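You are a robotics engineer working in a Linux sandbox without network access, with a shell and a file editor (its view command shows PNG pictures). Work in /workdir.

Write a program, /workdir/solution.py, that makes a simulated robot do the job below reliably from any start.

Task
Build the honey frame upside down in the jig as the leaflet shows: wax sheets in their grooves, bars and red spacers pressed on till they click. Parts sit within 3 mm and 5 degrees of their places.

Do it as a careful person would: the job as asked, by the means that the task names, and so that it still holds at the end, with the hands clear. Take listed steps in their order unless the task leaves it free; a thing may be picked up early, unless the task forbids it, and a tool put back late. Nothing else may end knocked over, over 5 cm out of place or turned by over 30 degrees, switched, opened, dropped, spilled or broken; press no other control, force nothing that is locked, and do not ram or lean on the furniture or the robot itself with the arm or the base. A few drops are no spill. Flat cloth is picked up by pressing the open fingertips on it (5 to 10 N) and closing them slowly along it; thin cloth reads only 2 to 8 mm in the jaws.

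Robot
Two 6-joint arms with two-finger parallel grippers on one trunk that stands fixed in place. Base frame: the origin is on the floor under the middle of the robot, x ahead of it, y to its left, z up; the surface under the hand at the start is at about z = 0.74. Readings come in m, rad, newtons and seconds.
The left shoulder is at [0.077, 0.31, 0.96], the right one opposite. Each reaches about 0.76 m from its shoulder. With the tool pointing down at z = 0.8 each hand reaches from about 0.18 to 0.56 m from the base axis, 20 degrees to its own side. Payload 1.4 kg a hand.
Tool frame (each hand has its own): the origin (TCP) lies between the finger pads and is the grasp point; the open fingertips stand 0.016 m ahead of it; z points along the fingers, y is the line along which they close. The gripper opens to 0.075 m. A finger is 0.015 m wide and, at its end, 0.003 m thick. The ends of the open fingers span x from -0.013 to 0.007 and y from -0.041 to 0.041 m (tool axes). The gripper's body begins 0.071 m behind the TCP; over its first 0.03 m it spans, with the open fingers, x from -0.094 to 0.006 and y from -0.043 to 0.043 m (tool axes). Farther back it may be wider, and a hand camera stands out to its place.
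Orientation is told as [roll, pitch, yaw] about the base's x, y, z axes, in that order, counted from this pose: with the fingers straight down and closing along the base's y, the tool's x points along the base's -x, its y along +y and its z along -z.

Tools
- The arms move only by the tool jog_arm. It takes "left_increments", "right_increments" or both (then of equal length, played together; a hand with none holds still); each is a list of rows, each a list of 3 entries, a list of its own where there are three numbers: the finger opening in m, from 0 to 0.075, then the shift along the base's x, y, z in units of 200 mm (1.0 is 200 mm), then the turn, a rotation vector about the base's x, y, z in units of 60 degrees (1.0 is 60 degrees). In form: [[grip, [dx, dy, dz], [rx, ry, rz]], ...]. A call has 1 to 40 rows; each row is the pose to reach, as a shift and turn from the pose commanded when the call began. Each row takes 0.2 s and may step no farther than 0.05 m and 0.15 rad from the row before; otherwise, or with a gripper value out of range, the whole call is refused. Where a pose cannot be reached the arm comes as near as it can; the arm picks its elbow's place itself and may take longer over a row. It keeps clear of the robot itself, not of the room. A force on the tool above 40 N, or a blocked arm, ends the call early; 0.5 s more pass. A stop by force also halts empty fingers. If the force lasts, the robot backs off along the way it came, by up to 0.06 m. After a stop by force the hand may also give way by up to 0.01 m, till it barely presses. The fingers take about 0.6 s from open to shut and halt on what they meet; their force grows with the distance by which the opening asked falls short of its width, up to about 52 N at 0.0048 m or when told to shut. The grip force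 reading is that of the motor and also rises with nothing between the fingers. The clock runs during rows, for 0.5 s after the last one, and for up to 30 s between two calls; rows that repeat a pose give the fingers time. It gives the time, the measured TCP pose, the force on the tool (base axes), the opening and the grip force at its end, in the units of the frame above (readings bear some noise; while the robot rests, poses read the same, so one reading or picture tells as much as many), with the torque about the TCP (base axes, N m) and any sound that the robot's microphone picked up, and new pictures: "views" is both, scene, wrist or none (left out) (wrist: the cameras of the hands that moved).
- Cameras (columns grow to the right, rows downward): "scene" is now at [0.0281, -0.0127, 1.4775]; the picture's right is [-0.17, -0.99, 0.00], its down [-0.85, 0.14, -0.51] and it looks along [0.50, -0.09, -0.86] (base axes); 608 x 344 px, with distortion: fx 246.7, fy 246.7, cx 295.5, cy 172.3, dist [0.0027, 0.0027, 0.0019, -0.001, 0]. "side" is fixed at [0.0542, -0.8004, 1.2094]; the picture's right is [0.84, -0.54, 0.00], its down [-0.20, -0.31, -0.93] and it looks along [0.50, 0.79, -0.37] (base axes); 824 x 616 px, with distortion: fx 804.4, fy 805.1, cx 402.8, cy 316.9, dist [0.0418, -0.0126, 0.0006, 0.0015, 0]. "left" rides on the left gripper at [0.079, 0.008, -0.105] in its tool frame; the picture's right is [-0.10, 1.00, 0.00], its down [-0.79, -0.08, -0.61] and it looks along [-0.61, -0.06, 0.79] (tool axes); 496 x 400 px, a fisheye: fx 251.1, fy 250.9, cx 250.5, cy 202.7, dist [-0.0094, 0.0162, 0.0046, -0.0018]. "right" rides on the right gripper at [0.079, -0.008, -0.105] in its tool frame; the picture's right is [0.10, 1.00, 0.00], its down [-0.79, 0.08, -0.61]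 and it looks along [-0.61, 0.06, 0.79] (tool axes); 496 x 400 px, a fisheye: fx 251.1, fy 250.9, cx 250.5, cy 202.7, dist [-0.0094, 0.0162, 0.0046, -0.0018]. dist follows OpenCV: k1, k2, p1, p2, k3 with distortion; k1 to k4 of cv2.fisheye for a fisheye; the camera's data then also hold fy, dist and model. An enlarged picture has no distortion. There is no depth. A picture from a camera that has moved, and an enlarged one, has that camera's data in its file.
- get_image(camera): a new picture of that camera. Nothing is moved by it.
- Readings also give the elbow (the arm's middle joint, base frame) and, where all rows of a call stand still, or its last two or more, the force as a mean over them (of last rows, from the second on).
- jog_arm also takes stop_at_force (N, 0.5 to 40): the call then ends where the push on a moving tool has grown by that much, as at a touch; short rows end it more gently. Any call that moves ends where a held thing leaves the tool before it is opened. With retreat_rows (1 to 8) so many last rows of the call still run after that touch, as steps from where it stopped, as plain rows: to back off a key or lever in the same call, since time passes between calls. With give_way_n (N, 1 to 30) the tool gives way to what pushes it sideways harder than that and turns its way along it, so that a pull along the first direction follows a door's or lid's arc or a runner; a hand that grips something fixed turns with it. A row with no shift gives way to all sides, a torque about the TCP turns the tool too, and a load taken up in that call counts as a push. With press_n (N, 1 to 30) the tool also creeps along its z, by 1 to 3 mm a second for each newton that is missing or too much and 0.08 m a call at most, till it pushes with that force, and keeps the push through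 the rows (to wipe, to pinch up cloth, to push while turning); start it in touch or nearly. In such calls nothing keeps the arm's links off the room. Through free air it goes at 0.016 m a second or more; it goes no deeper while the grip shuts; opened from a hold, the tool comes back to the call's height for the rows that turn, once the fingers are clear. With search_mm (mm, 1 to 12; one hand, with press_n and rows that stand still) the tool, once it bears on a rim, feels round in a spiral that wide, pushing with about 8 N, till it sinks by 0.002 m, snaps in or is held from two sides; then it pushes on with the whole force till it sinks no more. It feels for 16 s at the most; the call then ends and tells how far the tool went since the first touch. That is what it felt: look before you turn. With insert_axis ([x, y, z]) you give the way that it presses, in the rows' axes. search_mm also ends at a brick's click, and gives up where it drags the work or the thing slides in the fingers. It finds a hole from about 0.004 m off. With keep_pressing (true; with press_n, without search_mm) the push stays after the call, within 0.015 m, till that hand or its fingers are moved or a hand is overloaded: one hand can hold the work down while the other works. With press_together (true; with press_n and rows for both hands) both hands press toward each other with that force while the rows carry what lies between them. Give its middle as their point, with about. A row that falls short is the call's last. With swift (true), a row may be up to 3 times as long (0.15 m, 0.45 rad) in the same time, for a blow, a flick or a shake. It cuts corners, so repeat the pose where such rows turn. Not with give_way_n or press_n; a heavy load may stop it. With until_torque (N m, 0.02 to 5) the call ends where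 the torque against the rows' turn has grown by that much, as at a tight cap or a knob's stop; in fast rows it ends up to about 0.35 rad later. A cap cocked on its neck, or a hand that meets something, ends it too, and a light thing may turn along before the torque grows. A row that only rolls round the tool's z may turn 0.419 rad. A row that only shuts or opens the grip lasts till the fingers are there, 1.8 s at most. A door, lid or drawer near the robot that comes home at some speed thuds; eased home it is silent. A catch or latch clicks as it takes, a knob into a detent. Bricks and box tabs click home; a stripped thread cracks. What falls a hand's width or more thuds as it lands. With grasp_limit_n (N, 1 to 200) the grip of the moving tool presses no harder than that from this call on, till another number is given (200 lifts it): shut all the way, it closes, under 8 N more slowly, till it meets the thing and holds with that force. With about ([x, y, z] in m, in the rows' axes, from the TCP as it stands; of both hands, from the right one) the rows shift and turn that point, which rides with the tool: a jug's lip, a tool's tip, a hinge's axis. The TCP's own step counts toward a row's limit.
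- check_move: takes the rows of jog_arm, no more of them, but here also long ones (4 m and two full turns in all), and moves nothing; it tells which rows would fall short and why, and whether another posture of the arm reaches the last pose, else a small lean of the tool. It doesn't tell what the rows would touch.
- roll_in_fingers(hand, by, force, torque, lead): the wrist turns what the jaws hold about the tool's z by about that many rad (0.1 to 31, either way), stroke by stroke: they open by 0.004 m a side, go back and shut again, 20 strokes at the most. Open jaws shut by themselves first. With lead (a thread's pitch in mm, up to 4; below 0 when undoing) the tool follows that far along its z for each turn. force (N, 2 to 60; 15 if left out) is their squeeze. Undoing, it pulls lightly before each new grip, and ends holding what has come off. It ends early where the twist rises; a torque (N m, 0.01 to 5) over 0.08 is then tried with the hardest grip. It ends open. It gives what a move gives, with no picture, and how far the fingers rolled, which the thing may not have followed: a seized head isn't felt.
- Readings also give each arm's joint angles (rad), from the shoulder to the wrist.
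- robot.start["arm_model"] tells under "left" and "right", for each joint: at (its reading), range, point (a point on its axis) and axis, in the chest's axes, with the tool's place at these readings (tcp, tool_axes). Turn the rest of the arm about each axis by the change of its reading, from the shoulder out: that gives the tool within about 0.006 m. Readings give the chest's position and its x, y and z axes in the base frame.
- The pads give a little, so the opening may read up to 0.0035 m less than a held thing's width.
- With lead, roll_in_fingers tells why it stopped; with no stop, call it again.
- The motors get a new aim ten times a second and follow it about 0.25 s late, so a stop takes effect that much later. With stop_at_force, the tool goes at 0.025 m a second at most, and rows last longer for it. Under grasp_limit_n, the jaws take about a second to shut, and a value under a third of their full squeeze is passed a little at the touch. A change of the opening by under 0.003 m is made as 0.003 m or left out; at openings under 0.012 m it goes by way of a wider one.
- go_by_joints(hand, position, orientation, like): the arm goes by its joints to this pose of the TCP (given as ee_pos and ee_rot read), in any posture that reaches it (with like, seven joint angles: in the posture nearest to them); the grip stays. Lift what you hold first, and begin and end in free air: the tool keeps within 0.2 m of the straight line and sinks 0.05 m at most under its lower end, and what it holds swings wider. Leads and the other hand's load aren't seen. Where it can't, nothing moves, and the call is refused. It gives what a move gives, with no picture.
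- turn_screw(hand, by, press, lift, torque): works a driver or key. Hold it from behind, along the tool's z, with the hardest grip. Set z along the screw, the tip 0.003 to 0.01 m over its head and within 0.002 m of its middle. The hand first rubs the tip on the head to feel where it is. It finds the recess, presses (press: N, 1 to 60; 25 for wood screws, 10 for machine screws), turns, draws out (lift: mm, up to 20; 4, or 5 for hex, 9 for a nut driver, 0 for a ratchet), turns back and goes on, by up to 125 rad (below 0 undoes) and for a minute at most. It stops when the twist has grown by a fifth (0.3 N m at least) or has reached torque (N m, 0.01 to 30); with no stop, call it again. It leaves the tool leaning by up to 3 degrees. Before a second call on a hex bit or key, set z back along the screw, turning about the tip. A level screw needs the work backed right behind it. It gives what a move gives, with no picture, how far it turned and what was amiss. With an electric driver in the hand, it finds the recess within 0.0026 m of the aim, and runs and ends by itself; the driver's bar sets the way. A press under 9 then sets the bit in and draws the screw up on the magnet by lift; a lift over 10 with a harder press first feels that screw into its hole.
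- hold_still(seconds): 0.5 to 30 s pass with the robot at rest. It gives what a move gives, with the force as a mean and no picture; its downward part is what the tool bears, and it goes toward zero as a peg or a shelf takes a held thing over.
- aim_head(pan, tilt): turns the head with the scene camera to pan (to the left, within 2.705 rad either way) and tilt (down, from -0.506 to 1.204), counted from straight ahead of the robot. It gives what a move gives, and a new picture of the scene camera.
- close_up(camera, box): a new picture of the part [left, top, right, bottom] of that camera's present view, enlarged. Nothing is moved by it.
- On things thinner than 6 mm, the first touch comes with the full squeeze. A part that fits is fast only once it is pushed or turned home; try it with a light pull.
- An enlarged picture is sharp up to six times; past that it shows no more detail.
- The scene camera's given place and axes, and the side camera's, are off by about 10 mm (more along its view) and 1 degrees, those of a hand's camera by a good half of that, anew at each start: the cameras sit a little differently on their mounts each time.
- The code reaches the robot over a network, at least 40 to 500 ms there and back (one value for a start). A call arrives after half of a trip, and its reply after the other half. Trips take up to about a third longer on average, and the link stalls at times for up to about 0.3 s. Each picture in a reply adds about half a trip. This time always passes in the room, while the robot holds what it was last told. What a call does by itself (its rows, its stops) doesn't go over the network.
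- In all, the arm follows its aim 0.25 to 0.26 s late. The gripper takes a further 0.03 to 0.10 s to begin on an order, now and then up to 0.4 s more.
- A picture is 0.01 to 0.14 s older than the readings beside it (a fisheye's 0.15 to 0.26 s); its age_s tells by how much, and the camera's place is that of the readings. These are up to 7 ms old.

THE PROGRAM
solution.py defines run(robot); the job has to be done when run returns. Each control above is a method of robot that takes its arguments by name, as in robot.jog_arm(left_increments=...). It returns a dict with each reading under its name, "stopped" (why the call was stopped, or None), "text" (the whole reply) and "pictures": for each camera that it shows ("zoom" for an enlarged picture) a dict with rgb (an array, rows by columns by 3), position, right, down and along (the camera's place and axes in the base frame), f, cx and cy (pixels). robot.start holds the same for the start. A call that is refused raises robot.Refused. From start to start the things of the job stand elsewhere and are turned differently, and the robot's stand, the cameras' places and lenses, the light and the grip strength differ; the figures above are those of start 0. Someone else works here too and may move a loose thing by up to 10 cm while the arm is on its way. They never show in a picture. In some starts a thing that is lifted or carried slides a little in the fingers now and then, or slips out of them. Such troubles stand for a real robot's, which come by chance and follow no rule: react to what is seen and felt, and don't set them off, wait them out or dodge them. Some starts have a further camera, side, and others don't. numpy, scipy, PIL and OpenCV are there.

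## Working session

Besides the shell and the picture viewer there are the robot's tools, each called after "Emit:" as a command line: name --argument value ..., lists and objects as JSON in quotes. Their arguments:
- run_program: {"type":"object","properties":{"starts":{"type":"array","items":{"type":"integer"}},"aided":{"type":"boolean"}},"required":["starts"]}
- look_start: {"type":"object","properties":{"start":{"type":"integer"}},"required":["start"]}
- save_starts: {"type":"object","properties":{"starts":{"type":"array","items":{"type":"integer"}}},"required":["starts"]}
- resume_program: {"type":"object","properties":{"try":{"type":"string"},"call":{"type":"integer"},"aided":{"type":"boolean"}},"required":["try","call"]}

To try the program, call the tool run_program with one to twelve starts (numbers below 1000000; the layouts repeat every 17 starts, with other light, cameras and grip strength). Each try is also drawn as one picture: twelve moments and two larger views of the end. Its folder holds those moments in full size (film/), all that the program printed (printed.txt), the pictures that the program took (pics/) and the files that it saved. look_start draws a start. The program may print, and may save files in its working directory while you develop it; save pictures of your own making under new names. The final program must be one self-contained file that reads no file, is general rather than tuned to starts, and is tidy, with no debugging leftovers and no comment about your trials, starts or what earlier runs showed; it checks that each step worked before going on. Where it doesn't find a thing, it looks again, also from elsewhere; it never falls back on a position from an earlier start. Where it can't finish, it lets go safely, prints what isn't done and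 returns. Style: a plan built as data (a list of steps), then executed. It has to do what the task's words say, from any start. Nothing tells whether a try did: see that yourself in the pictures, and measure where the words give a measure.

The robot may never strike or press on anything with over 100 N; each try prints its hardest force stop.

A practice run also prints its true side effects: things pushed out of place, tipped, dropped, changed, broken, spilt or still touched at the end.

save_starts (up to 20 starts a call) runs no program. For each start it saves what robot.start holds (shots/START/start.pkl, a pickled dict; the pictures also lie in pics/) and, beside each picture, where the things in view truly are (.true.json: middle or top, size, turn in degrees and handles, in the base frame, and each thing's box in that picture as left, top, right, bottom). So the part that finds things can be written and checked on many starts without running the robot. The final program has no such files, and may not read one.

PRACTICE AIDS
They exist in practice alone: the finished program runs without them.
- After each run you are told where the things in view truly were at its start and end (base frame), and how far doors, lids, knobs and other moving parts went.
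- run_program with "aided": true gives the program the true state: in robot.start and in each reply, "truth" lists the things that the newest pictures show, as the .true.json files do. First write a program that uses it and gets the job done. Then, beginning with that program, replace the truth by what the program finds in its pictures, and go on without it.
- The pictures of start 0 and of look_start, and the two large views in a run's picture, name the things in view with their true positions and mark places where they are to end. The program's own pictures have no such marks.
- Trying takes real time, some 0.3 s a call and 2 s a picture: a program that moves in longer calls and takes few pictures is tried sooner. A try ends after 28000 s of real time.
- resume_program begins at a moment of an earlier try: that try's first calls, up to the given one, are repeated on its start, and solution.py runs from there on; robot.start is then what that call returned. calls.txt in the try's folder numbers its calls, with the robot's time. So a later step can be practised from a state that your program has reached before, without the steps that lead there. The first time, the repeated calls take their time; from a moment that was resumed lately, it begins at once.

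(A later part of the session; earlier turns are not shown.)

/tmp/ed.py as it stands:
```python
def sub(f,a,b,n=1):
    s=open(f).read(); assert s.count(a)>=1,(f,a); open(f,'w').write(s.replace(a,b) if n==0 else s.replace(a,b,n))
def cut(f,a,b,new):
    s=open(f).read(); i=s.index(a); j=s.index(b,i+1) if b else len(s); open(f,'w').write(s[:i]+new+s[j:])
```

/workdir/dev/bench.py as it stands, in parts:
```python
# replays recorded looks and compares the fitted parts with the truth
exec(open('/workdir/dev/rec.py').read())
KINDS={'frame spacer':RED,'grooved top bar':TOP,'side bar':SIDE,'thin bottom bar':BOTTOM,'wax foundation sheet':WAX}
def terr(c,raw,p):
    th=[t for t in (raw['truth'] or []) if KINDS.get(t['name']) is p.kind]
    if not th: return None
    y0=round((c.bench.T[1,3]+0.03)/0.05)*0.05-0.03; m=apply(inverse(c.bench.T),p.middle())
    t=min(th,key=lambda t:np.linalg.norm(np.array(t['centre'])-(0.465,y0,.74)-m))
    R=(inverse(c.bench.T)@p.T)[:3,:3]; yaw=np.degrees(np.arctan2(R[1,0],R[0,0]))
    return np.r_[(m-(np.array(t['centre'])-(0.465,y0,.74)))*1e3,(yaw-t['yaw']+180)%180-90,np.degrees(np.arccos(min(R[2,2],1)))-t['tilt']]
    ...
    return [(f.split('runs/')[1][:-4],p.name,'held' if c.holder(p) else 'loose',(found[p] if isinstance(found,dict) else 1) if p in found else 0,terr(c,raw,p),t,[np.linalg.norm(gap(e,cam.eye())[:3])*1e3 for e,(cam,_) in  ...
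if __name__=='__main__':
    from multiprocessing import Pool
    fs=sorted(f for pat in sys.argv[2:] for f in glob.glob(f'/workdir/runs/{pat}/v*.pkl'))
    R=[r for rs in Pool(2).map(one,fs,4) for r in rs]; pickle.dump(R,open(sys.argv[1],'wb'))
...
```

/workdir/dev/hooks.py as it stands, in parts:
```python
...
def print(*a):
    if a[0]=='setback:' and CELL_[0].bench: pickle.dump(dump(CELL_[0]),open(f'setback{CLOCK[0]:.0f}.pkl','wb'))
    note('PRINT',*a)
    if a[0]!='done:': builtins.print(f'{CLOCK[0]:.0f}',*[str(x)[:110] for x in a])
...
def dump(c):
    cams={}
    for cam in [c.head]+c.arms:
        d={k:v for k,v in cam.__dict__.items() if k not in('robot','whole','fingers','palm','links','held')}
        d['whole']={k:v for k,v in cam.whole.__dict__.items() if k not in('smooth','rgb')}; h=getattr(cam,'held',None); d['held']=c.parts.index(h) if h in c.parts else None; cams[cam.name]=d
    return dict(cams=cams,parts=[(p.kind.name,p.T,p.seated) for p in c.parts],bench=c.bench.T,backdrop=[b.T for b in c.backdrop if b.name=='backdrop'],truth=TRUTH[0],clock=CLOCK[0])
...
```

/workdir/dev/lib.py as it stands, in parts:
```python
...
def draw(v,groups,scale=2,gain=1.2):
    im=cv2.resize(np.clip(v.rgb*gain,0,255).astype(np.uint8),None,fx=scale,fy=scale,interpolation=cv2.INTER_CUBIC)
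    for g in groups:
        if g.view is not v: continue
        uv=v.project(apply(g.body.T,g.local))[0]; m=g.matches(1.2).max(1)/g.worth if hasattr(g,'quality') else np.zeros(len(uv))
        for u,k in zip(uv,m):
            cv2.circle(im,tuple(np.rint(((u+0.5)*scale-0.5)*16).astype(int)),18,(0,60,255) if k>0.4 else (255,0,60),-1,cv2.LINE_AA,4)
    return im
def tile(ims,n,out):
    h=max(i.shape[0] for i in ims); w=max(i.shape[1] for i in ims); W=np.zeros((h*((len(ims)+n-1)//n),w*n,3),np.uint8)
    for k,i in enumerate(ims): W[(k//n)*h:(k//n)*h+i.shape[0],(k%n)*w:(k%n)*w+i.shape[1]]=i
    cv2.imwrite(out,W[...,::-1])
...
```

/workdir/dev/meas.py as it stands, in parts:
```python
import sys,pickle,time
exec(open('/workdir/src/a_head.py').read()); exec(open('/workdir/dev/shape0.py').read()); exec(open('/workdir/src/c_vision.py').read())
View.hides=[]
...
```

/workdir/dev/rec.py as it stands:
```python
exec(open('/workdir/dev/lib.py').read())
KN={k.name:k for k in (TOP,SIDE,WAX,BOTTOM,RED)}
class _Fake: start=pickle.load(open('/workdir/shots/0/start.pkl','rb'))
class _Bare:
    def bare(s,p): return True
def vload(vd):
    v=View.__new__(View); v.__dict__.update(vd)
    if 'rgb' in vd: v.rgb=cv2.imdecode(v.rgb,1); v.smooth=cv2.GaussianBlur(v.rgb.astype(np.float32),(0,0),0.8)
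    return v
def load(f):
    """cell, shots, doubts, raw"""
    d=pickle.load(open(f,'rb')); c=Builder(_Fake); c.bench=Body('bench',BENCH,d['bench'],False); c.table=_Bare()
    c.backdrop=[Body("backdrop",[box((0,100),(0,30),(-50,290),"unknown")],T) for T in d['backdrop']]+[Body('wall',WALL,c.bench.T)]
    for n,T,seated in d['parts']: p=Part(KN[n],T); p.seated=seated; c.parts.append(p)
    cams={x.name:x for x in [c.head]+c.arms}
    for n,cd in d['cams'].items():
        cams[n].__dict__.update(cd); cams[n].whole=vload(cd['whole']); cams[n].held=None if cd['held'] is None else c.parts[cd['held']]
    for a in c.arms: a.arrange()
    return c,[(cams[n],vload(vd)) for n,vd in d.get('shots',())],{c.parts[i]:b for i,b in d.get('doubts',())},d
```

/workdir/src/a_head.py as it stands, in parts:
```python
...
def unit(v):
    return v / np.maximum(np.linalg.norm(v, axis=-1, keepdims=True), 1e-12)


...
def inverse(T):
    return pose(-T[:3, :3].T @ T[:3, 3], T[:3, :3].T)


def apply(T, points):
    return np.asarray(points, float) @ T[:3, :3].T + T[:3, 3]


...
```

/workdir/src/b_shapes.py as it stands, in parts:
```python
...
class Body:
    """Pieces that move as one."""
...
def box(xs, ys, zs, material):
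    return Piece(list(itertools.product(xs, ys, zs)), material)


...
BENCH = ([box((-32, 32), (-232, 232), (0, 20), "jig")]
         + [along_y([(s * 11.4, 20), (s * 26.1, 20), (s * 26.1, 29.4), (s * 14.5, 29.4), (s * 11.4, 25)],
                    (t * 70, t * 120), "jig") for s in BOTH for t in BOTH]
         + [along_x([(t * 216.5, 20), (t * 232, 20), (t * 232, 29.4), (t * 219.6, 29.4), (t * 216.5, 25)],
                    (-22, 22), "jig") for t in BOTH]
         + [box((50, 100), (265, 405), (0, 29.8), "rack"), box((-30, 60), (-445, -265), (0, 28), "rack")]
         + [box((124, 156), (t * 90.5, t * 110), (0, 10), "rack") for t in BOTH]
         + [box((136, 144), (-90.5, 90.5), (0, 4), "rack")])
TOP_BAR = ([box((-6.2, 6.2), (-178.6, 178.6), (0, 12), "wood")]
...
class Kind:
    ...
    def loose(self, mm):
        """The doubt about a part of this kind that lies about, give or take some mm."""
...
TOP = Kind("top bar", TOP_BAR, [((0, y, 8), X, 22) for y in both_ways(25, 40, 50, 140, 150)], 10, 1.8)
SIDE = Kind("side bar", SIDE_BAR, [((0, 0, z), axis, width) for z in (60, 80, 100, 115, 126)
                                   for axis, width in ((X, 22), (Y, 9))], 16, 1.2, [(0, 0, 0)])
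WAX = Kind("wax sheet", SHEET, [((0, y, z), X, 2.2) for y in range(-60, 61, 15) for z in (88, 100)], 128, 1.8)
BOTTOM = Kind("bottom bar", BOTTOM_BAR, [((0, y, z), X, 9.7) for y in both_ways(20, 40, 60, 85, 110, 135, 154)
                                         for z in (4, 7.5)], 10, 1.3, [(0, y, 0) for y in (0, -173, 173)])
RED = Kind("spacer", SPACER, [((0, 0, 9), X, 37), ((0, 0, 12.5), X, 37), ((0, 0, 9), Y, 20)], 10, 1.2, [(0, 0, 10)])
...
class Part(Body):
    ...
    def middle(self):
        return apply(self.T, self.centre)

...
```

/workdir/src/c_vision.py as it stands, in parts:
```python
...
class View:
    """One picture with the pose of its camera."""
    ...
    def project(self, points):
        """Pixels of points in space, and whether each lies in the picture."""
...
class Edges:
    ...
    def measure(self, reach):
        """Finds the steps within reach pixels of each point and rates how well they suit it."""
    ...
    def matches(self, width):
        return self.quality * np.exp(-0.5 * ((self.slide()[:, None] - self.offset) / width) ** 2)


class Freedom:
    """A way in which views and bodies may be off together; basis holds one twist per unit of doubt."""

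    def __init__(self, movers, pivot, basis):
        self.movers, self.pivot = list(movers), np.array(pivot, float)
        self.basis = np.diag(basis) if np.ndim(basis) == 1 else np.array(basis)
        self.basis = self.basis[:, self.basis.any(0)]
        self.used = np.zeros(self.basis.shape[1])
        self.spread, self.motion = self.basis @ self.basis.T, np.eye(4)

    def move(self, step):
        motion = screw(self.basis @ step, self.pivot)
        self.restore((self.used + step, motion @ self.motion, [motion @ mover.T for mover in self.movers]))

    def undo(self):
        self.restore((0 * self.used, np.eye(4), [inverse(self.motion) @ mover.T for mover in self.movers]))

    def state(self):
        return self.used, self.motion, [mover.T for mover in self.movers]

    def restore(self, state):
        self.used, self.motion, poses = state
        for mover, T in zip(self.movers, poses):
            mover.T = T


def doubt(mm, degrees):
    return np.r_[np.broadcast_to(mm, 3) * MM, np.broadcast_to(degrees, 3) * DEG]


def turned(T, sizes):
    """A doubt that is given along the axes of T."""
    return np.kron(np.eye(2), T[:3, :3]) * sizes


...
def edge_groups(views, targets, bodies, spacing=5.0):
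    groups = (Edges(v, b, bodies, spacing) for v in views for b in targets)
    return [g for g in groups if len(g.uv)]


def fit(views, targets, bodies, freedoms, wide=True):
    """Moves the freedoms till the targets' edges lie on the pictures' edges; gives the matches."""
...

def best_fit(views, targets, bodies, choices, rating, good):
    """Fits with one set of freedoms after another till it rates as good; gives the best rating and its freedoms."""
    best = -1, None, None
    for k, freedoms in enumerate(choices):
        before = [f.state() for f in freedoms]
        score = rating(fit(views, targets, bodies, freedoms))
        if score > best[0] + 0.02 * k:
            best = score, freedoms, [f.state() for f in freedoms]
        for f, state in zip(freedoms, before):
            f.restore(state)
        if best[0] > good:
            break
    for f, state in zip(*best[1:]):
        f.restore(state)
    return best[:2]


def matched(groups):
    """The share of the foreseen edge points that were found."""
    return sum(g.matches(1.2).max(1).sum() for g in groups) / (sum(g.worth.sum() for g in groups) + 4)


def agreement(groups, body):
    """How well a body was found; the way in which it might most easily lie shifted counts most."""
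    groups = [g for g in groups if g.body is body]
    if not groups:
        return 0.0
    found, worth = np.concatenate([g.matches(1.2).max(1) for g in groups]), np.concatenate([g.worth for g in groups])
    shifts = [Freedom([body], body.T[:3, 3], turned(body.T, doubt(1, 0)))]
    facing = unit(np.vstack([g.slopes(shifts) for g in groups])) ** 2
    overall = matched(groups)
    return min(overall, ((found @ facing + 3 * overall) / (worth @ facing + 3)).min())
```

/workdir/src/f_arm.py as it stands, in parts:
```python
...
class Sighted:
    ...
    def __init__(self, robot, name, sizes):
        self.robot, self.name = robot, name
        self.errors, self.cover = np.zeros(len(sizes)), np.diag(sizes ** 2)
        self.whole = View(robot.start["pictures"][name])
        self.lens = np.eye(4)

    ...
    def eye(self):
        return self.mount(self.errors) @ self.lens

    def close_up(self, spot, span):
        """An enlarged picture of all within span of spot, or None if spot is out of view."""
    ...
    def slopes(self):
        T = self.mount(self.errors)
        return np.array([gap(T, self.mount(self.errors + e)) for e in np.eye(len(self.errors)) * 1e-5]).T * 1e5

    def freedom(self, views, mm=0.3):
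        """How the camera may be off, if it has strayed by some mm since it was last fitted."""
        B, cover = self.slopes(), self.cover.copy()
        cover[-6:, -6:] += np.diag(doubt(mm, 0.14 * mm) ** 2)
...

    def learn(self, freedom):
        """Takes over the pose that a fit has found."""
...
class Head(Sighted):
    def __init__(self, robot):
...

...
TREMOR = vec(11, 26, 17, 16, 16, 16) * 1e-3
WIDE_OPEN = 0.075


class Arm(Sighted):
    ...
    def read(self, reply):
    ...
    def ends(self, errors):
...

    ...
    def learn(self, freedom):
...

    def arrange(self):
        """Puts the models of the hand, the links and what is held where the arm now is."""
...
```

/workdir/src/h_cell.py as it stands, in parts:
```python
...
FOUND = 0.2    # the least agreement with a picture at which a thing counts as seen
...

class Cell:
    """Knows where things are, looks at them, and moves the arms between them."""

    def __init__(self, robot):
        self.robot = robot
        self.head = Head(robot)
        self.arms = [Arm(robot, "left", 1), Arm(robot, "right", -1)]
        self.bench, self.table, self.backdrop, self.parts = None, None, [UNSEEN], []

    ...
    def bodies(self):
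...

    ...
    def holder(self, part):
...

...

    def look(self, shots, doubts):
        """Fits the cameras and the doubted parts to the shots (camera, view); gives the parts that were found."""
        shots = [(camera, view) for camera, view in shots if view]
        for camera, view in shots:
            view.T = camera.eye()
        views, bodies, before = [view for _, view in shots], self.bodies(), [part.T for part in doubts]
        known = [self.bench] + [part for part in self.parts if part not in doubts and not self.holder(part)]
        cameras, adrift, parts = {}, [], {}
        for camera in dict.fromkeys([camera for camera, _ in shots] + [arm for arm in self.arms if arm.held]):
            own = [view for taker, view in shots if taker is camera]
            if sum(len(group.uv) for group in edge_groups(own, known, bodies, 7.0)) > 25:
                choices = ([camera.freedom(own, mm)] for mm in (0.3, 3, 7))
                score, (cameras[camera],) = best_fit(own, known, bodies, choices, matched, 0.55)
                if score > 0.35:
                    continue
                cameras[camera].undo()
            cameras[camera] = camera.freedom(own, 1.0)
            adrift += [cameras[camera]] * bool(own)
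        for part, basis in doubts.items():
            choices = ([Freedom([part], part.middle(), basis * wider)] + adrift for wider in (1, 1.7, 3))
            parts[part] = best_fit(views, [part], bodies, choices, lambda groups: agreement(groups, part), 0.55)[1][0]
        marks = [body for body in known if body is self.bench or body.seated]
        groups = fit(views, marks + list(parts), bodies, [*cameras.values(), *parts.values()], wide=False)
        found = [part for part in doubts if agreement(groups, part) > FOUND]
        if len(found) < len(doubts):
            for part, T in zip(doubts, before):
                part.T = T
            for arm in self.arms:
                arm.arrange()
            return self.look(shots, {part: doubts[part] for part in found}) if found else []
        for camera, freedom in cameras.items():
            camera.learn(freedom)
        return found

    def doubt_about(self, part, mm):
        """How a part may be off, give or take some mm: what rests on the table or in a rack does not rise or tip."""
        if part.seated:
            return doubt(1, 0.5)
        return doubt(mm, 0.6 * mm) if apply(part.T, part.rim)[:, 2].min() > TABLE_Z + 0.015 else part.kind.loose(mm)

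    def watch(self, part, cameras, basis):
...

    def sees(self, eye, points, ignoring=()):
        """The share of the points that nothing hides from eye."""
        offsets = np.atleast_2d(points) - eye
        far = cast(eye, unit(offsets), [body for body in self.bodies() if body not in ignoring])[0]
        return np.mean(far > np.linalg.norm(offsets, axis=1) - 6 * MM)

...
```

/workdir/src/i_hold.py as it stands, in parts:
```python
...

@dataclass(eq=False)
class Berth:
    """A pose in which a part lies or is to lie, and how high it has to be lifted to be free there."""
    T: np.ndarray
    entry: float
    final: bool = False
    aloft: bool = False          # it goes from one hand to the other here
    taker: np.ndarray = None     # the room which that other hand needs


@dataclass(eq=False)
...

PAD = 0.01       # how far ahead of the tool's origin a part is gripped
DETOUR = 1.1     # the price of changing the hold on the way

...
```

View /tmp/o.png

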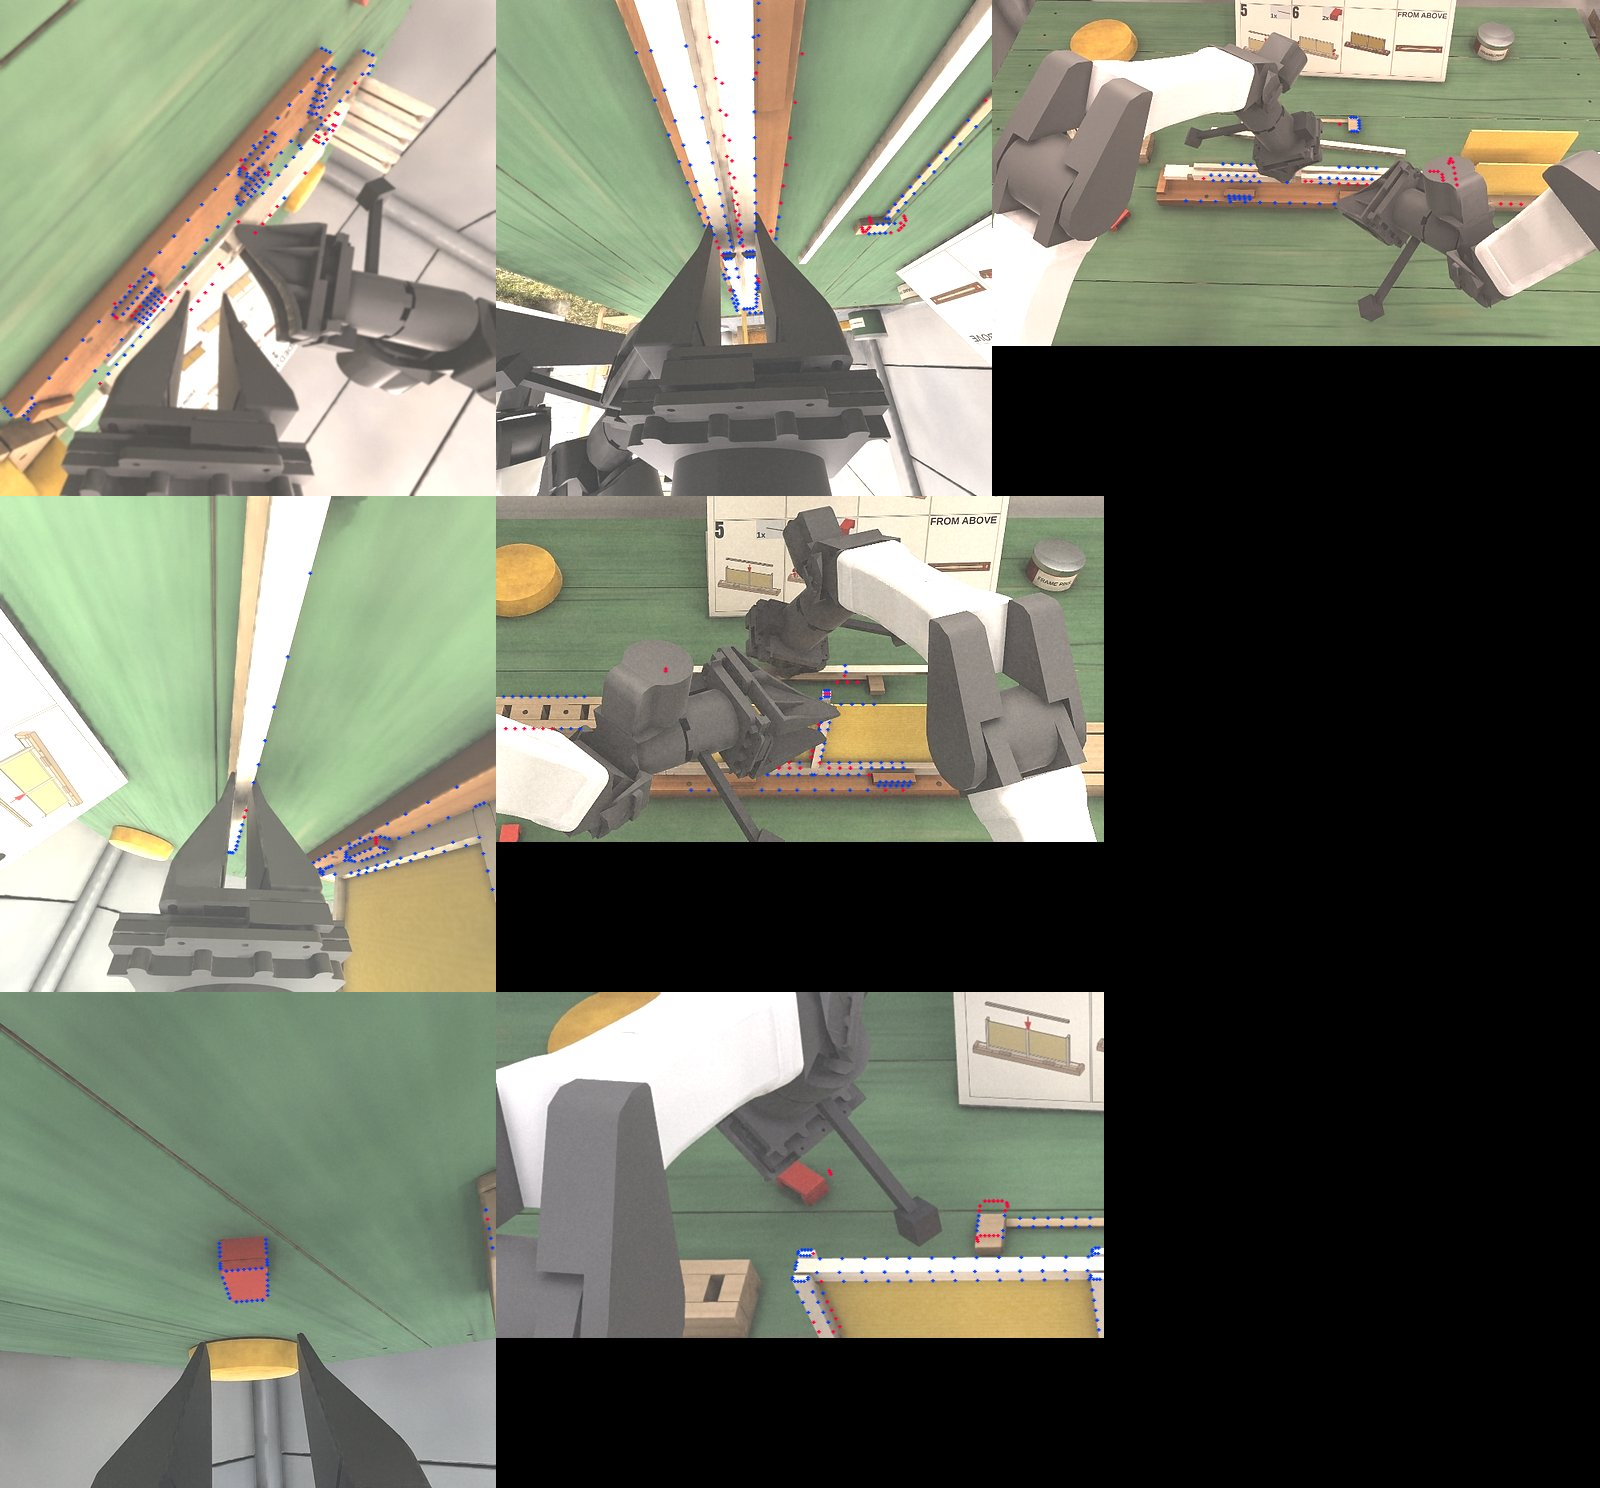

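```bash
cd /workdir; cat > /tmp/a.py <<'E'
exec(open('/workdir/dev/rec.py').read())
ims=[]
for s in (3,4,6,10,11,12,15,8):
    best=None
    for f in sorted(glob.glob(f'/workdir/runs/025_start{s}/v*.pkl'))[3:62]:
        d=pickle.load(open(f,'rb'))
        for n,vd in d['shots']:
            if n!='scene': continue
            v=View.__new__(View); v.__dict__.update(vd)
            P=apply(d['bench'],np.array([(.14,.1,.01),(.14,-.1,.01)])); uv,ok=v.project(P)
            if ok.all():
                c,sh,db,raw=load(f); 
                vis=c.sees(v.T[:3,3],apply(d['bench'],np.array([(x,y,.012) for x in (.11,.17) for y in (-.12,-.09,.09,.12)])))
                k=vis*1000+v.f[0]/10
                if best is None or k>best[0]: best=(k,[x for cam,x in sh if cam is c.head][0],c)
    _,v,c=best
    S=2; im=cv2.resize(v.rgb,None,fx=S,fy=S,interpolation=cv2.INTER_CUBIC)
    for p in c.bench.pieces[-3:]:
        for e in p.edges:
            uv=(v.project(apply(c.bench.T,p.points[list(e)]))[0]+.5)*S-.5
            cv2.line(im,tuple(np.rint(uv[0]*16).astype(int)),tuple(np.rint(uv[1]*16).astype(int)),(255,0,255),1,cv2.LINE_AA,4)
    u=((v.project(apply(c.bench.T,np.array([(.14,0,.01)])))[0][0])*S).astype(int); im=np.pad(im,((300,300),(400,400),(0,0)))
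    ims.append(im[u[1]+230:u[1]+370,u[0]+50:u[0]+750].copy()); cv2.putText(ims[-1],str(s),(3,14),0,.5,(255,255,0),1)
tile(ims,2,'/tmp/o.png')
E
python3 /tmp/a.py
```

```text
(no output)
```

View /tmp/o.png

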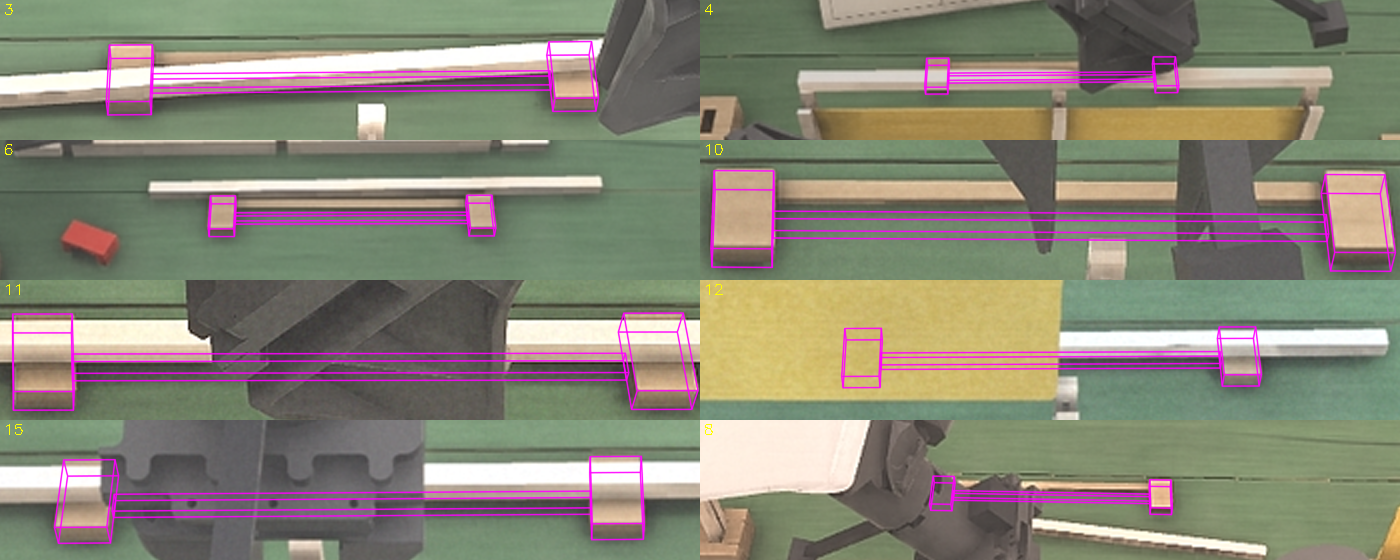

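```bash
cd /workdir; python3 - <<'E'
exec(open('/tmp/ed.py').read())
sub('src/b_shapes.py','box((136, 144), (-90.5, 90.5), (0, 4), "rack")','box((148, 156), (-90.5, 90.5), (0, 4), "rack")')
E
cat > dev/audit.py <<'E'
# which model edges are seldom found where they are foreseen
exec(open('/workdir/dev/rec.py').read())
def one(f):
    c,sh,db,raw=load(f); out=[]
    if not c.look(sh,db): return out
    T=[c.bench]+[p for p in c.parts if p.seated or p in db]
    for g in edge_groups([v for _,v in sh],T,c.bodies()):
        g.measure(12); m=g.matches(1.2).max(1); k=g.quality.argmax(1); off=g.offset[np.arange(len(k)),k]
        P=apply(g.body.T,g.local); uv=g.view.project(P)[0]
        G=np.stack([((g.view.project(P+e*1e-5)[0]-uv)*g.across).sum(1) for e in g.body.T[:3,:3].T],1)*1e5*MM
        out+=[(g.body.name,e,w,mm,o,q,*gg) for e,w,mm,o,q,gg in zip(g.edge,g.worth,m,off,g.quality.max(1),G)]
    return out
from multiprocessing import Pool
fs=sorted(f for pat in sys.argv[1:] for f in glob.glob(f'/workdir/runs/{pat}/v*.pkl') if 'start8' not in f)[::2]
R=[r for rs in Pool(2).map(one,fs,4) for r in rs]; pickle.dump(R,open('/tmp/audit.pkl','wb'))
E
cat > dev/audit2.py <<'E'
exec(open('/workdir/dev/lib.py').read())
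import collections
R=pickle.load(open('/tmp/audit.pkl','rb')); D=collections.defaultdict(list)
for r in R: D[r[:2]].append(r[2:])
B={'bench':Body('b',BENCH)}|{k.name:Body('b',k.pieces) for k in (TOP,SIDE,WAX,BOTTOM,RED)}
for (n,e),v in sorted(D.items()):
    v=np.array(v); w,m,o,q,G=v[:,0],v[:,1],v[:,2],v[:,3],v[:,4:]
    if w.sum()<25: continue
    rate=m.sum()/w.sum(); ok=q>0.3; d=np.zeros(3)
    for s in (3,2,1.2,1):
        W=ok*q*np.exp(-.5*((o-G@d)/s)**2); d=np.linalg.solve(G.T@(G*W[:,None])+np.eye(3)*20,G.T@(W*o))
    if rate<0.45 or np.abs(d).max()>0.6: print(f'{n[:6]} {(B[n].ends[e]*1e3).round(1).tolist()} n{w.sum():.0f} vague{np.mean(w<1):.1f} rate {rate:.2f} d',d.round(1))
E
export OMP_NUM_THREADS=1 OPENBLAS_NUM_THREADS=1; time python3 dev/audit.py '025_start*'; python3 dev/audit2.py | sed 's/\.0\([],]\)/\1/g'
```

```text
bench [[-26.1, -70, 20], [-26.1, -120, 20]] n1168 vague0.0 rate 0.39 d [-1.9  0.   1. ]
bench [[-11.4, -70, 25], [-11.4, -120, 25]] n510 vague0.0 rate 0.26 d [0.1 0.  0.2]
bench [[-11.4, 70, 25], [-11.4, 120, 25]] n460 vague0.0 rate 0.21 d [ 0.1 -0.   0.1]
bench [[-22, -216.5, 20], [-22, -232, 20]] n379 vague0.0 rate 0.49 d [-0.9  0.   0.4]
bench [[-22, -219.6, 29.4], [-22, -216.5, 25]] n139 vague0.0 rate 0.40 d [-0.3 -0.2 -0.1]
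bench [[22, 219.6, 29.4], [22, 216.5, 25]] n118 vague0.0 rate 0.42 d [ 0.1  0.1 -0.1]
bench [[-22, 216.5, 25], [22, 216.5, 25]] n248 vague0.0 rate 0.42 d [-0.  -1.8  1. ]
bench [[50, 265, 0], [50, 265, 29.8]] n354 vague0.7 rate 0.42 d [ 0.2  0.1 -0. ]
bench [[156, -90.5, 0], [156, -90.5, 10]] n54 vague0.0 rate 0.35 d [-0.  0.  0.]
bench [[156, -110, 0], [156, -110, 10]] n40 vague0.0 rate 0.36 d [-0.1  0.2 -0. ]
bottom [[-4.9, -178, 0], [-4.9, -178, 9.8]] n25 vague0.6 rate 0.42 d [0.1 0.1 0. ]
bottom [[-4.9, -178, 0], [4.9, -178, 0]] n27 vague0.1 rate 0.22 d [-0.  -0.1 -0. ]
side b [[-1.7, -1.5, 12], [1.7, -1.5, 12]] n50 vague0.0 rate 0.45 d [ 0.  -0.2 -0.4]
side b [[-1.7, -1.5, 130], [1.7, -1.5, 130]] n50 vague0.1 rate 0.24 d [ 0. -0. -0.]
side b [[1.7, -1.5, 12], [1.7, -1.5, 130]] n95 vague1.0 rate 0.32 d [-0.4  0.3 -0. ]
side b [[1.7, -1.5, 130], [1.7, 1.5, 130]] n40 vague0.0 rate 0.29 d [-0.3  0.  -0.2]
side b [[-7, -4.5, 140], [-5.1, -4.5, 137.3]] n52 vague0.2 rate 0.21 d [-0.1 -0.  -0. ]
side b [[7, -4.5, 140], [7, 4.5, 140]] n478 vague0.1 rate 0.38 d [-0.2  0.  -0. ]
side b [[6.4, -4.5, 3], [6.4, 4.5, 3]] n51 vague0.0 rate 0.38 d [0.1 0.  0.4]
side b [[-1.7, 4.5, 12], [-1.7, 4.5, 122]] n834 vague0.3 rate 0.43 d [0.3 0.2 0. ]
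side b [[-5.1, -4.5, 130], [-1.7, -4.5, 122]] n119 vague0.0 rate 0.18 d [1.  0.4 0.4]
side b [[-5.1, 4.5, 130], [-1.7, 4.5, 122]] n147 vague0.1 rate 0.25 d [-0.1 -0.  -0. ]
side b [[5.1, -4.5, 130], [5.1, 4.5, 130]] n342 vague0.0 rate 0.10 d [-2.5  0.  -1.9]
side b [[5.1, -4.5, 130], [1.7, -4.5, 122]] n247 vague0.0 rate 0.33 d [-0.9  0.3  0.4]
side b [[5.1, 4.5, 130], [1.7, 4.5, 122]] n293 vague0.0 rate 0.15 d [ 0.   0.1 -0. ]
side b [[1.7, -4.5, 122], [1.7, 4.5, 122]] n43 vague0.0 rate 0.29 d [ 0.4 -0.   0.3]
spacer [[11.3, -10, 2.7], [11.3, 10, 2.7]] n31 vague0.1 rate 0.37 d [ 0.3 -0.   0.3]
top ba [[3.3, -4.8, 16], [3.3, -168.9, 16]] n1389 vague0.0 rate 0.65 d [-0.6  0.   0.3]
real	1m47.356s
user	2m30.966s
sys	0m2.212s
```

```bash
cd /workdir; python3 - <<'E'
exec(open('/tmp/ed.py').read())
cut('src/c_vision.py','def best_fit','def matched','''def evidence(groups):
    """Roughly the log odds that the pictures show what is foreseen."""
    return sum(g.share @ (1.8 * g.matches(1.2).max(1) - 0.8 * g.worth) for g in groups)


''')
sub('src/c_vision.py','''        self.basis = np.diag(basis) if np.ndim(basis) == 1 else np.array(basis)
        self.basis = self.basis[:, self.basis.any(0)]
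''','''        axes, sizes, _ = np.linalg.svd(np.hstack([np.diag(d) if np.ndim(d) == 1 else d for d in doubts]), full_matrices=False)
        self.basis = (axes * sizes)[:, sizes > 1e-9]
''')
sub('src/c_vision.py','def __init__(self, movers, pivot, basis):','def __init__(self, movers, pivot, *doubts):')
sub('src/c_vision.py','''    shifts = [Freedom([body], body.T[:3, 3], turned(body.T, doubt(1, 0)))]
    facing = unit(np.vstack([g.slopes(shifts) for g in groups])) ** 2
''','''    shifts = [Freedom([body], body.T[:3, 3], axis) for axis in np.hsplit(turned(body.T, doubt(1, 0))[:, :3], 3)]
    facing = unit(np.vstack([g.slopes(shifts) for g in groups])) ** 2
''')
cut('src/c_vision.py','    def undo(self)','def doubt(','''    def undo(self):
        back, self.used, self.motion = inverse(self.motion), 0 * self.used, np.eye(4)
        for mover in self.movers:
            mover.T = back @ mover.T


''')
sub('src/c_vision.py','''        self.restore((self.used + step, motion @ self.motion, [motion @ mover.T for mover in self.movers]))
''','''        self.used, self.motion = self.used + step, motion @ self.motion
        for mover in self.movers:
            mover.T = motion @ mover.T
''')
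cut('src/h_cell.py','    def look(','    def sees(','''    def look(self, shots, doubts):
        """Fits the cameras and the doubted parts to the shots (camera, view); gives how well each part was found.

        Whatever fits badly may be farther off than was thought, but only if all the pictures together bear that out.
        """
        shots = [(camera, view) for camera, view in shots if view]
        for camera, view in shots:
            view.T = camera.eye()
        before = {thing: thing.T for thing in self.bodies() + [view for _, view in shots]}
        best = self.guess(shots, doubts, before, {})
        for thing, mm in itertools.product([*self.arms, *doubts], (3, 8)):
            if best.ratings.get(thing, 1) < 0.55:
                best = max(best, self.guess(shots, doubts, before, {**best.strays, thing: mm}), key=lambda guess: guess.odds)
        found = {part: best.ratings[part] for part in doubts if best.ratings[part] > FOUND}
        for thing, T in (best.poses if len(found) == len(doubts) else before).items():
            thing.T = T
        if len(found) < len(doubts):
            return self.look(shots, {part: doubts[part] for part in found}) if found else {}
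        for camera in {self.head, *self.arms} & set(best.freedoms):
            camera.learn(best.freedoms[camera])
        return found

    def guess(self, shots, doubts, before, strays):
        """One fit of all the cameras and doubted parts, in which some of them may have strayed by some mm."""
        for thing, T in before.items():
            thing.T = T
        views, bodies, freedoms, ratings, adrift = [view for _, view in shots], self.bodies(), {}, {}, []
        known = [self.bench] + [part for part in self.parts if part not in doubts and not self.holder(part)]
        for camera in dict.fromkeys([camera for camera, _ in shots] + [arm for arm in self.arms if arm.held]):
            own = [view for taker, view in shots if taker is camera]
            freedoms[camera] = freedom = camera.freedom(own, strays.get(camera, 0.3))
            if sum(len(group.uv) for group in edge_groups(own, known, bodies, 7.0)) > 25:
                ratings[camera] = matched(fit(own, known, bodies, [freedom]))
            if own and ratings.get(camera, 0) < 0.35:
                freedom.undo()
                adrift.append(freedom)
        for part, basis in doubts.items():
            pivot = apply(self.holder(part).T, Z * PAD) if self.holder(part) else part.middle()
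            freedoms[part] = Freedom([part], pivot, basis, self.doubt_about(part, strays.get(part, 0)) * (part in strays))
            fit(views, [part], bodies, [freedoms[part]] + adrift)
        marks = [body for body in known if body is self.bench or body.seated]
        groups = fit(views, marks + list(doubts), bodies, list(freedoms.values()), wide=False)
        ratings.update({part: agreement(groups, part) for part in doubts})
        odds = evidence(groups) - sum(f.used @ f.used for f in freedoms.values()) / 2 - sum(2 + mm / 2 for mm in strays.values())
        return Guess(odds, strays, freedoms, ratings, {thing: thing.T for thing in before})

    def doubt_about(self, part, mm):
        """How a part may be off, give or take some mm: it stays flat against the pads, the table or its rack."""
        if self.holder(part):
            return turned(self.holder(part).T, doubt((mm, 0.1 * mm, mm), (0.15 * mm, mm, 0.15 * mm)))
        if part.seated:
            return doubt(0.4 * mm, 0.4 * mm)
        return doubt(mm, 0.6 * mm) if apply(part.T, part.rim)[:, 2].min() > TABLE_Z + 0.015 else part.kind.loose(mm)

    def watch(self, part, cameras, basis):
        """Looks at a part and fits its pose; tells how well it was found, 0 if not at all."""
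        shots = [(camera, camera.close_up(part.middle(), max(0.085, 1.3 * part.radius))) for camera in cameras]
        return self.look(shots, {part: basis}).get(part, 0)

''')
sub('src/h_cell.py','''class Cell:''','''@dataclass
class Guess:
    odds: float
    strays: dict
    freedoms: dict
    ratings: dict
    poses: dict


class Cell:''')
sub('src/i_hold.py','''PAD = 0.01       # how far ahead of the tool's origin a part is gripped\n''','')
sub('src/f_arm.py','''WIDE_OPEN = 0.075\n''','''WIDE_OPEN = 0.075\nPAD = 0.01    # how far ahead of the tool's origin a part is gripped\n''')
sub('src/h_cell.py','''        for camera in {self.head, *self.arms} & set(best.freedoms):
            camera.learn(best.freedoms[camera])
''','''        for camera in (self.head, *self.arms):
            if camera in best.freedoms:
                camera.learn(best.freedoms[camera])
''')
sub('dev/rec.py','''    for a in c.arms: a.arrange()''','''    for a in c.arms: a.arrange()
    for a in c.arms: a.__dict__.setdefault('sag',np.zeros(6))''')
E
export OMP_NUM_THREADS=1 OPENBLAS_NUM_THREADS=1; time python3 dev/bench.py /tmp/b1.pkl '025_start*' | cut -c1-130 | grep -v "start8/v0[123][1-9]"
```

```text
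530 looks, mean time 0.74
spacer     loose   60 med [-0.2  0.1  0.4 -0.1  0. ] p90 [1.3 1.1 0.4 0.7 0.6]
spacer     held    69 med [-0.4  0.2  0.3 -0.3 -0. ] p90 [ 1.8  1.1  2.3  2.  14. ]
top bar    loose   48 med [ 0.  -0.1  0.4  0.   0.4] p90 [0.7 0.7 0.7 0.5 0.8]
top bar    held    51 med [0.1 0.  0.7 0.1 0.3] p90 [0.6 0.9 1.  0.3 1.6]
side bar   loose   63 med [ 0.  -0.1  0.3 -0.1  0.2] p90 [0.6 0.6 1.6 0.5 0.6]
side bar   held    80 med [ 0.1  0.   0.3 -0.1  0. ] p90 [0.8 0.7 0.9 1.  0.6]
bottom bar loose   61 med [ 0.1  0.   0.3 -0.1  0.5] p90 [1.2 2.6 2.1 0.7 1.2]
bottom bar held    22 med [ 0.1  0.7  0.5 -0.  -0.3] p90 [0.6 3.5 0.9 0.3 2.5]
wax sheet  loose   31 med [ 0.5 -0.7  0.  -0.2 -0.2] p90 [1.6 1.4 0.3 0.5 0.6]
wax sheet  held    42 med [ 0.1 -0.2  0.2  0.   0.2] p90 [1.1 1.4 0.9 0.7 0.5]
025_start10/v015 side bar held 0 [ 3.3 -3.3  3.4 -3.4 -1.5] [0. 0. 0.]
025_start11/v004 bottom bar loose 0.68 [ 2.6 -4.3 -2.3 -1.1  1.3] [25.]
025_start11/v005 bottom bar loose 0.79 [ 2.4 -4.2 -2.1 -1.1  1.3] [1.]
025_start11/v027 side bar held 0 [ 0.3  1.2  6.3  0.6 -0.3] [0. 0.]
025_start11/v046 bottom bar held 0.72 [-0.3  6.3 -0.3  0.1 -2.8] [2. 0.]
025_start12/v052 spacer loose 0.33 [-11.6   3.4   0.4 -88.3   0. ] [4. 0.]
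025_start12/v053 spacer loose 0.38 [-10.8   2.7   0.4 -90.    0. ] [2.]
025_start12/v054 spacer loose 0.3 [-10.6   2.6   0.4  89.8   0. ] [1. 0.]
025_start12/v055 spacer loose 0.33 [-11.4   2.6   0.4  89.7   0. ] [0.]
025_start12/v056 spacer loose 0.25 [-11.2   2.3   0.4 -88.6   0. ] [3. 0.]
025_start12/v057 spacer loose 0 [-27.2   4.3   0.4 -87.6   0. ] [0.]
025_start6/v063 spacer held 0.41 [  4.1  -2.4 -13.8  -0.7   1.6] [7. 3.]
025_start6/v073 spacer held 0.8 [ -1.8   0.6   4.5  -1.2 -13.6] [1. 0.]
real	4m4.779s
user	6m40.:00s
sys	0m3.423s
```

```bash
cd /workdir; cat > dev/see.py <<'E'
# replays looks and draws them: see.py run_startS/vNNN ...
import sys; ARGS=sys.argv[1:]
src=open('/workdir/dev/bench.py').read().split("if __name__")[0]; exec(src)
rows=[]
_g=Cell.guess
def g(self,shots,doubts,before,strays):
    r=_g(self,shots,doubts,before,strays); print('   ',{k.name:v for k,v in strays.items()},f'odds {r.odds:.1f}',{k.name:round(float(v),2) for k,v in r.ratings.items()},[terr(self,RAW,p).round(1) for p in doubts if terr(self,RAW,p) is not None]); return r
Cell.guess=g
for a in ARGS:
    c,sh,db,RAW=load(f'/workdir/runs/{a}.pkl'); print(a,RAW['clock'],[terr(c,RAW,p) for p in db]); c.look(sh,db)
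    G=edge_groups([v for _,v in sh],[c.bench]+[p for p in c.parts if p.seated or p in db],c.bodies())
    for x in G: x.measure(7)
    ims=[draw(v,G,1,1.1) for _,v in sh]; rows.append(np.hstack([np.pad(i,((0,496-i.shape[0]),(0,0),(0,0))) for i in ims]))
tile(rows,1,'/tmp/o.png')
E
python3 dev/see.py 025_start10/v015 025_start11/v027 025_start6/v063
```

```text
025_start10/v015 179.9 [array([ 3.31, -3.25,  3.35, -3.41, -1.47])]
    {} odds 128.0 {'left': 0.73, 'right': 0.74, 'scene': 0.68, 'side bar': 0.08} [array([ 1.5,  0.2,  0.7, -1.2, -1.4])]
    {'side bar': 3} odds 130.3 {'left': 0.73, 'right': 0.74, 'scene': 0.68, 'side bar': 0.11} [array([-0.3, -0.1,  0.8, -1.5, -1.6])]
    {'side bar': 8} odds 127.5 {'left': 0.73, 'right': 0.74, 'scene': 0.68, 'side bar': 0.16} [array([ 0.4, -0.4,  0.9, -3.3, -1.8])]
025_start11/v027 421.5 [array([ 0.31,  1.2 ,  6.33,  0.65, -0.32])]
    {} odds 39.9 {'left': 0.8, 'scene': 0.75, 'side bar': 0.16} [array([ 0.7, -0.2,  0.7, -0.1, -0.3])]
    {'side bar': 3} odds 36.6 {'left': 0.8, 'scene': 0.75, 'side bar': 0.16} [array([ 0.6, -0.2,  0.7, -0.1, -0.3])]
    {'side bar': 8} odds 35.1 {'left': 0.8, 'scene': 0.75, 'side bar': 0.2} [array([ 0.7, -0.1,  0.8, -0.3, -0.3])]
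025_start6/v063 933.9 [array([ 0.7 ,  0.1 ,  0.01, -0.28,  0.12])]
    {} odds -13.0 {'right': 0.62, 'scene': 0.37, 'spacer': 0.26} [array([  4.2,  -1.8, -12.6,  -0.3,   0.7])]
    {'spacer': 3} odds -12.7 {'right': 0.62, 'scene': 0.37, 'spacer': 0.27} [array([  4.1,  -2. , -14. ,  -0.1,   1.8])]
    {'spacer': 8} odds -24.1 {'right': 0.62, 'scene': 0.37, 'spacer': 0.32} [array([ 3.1,  0.8, -7.7, -0.8, 24.8])]
```

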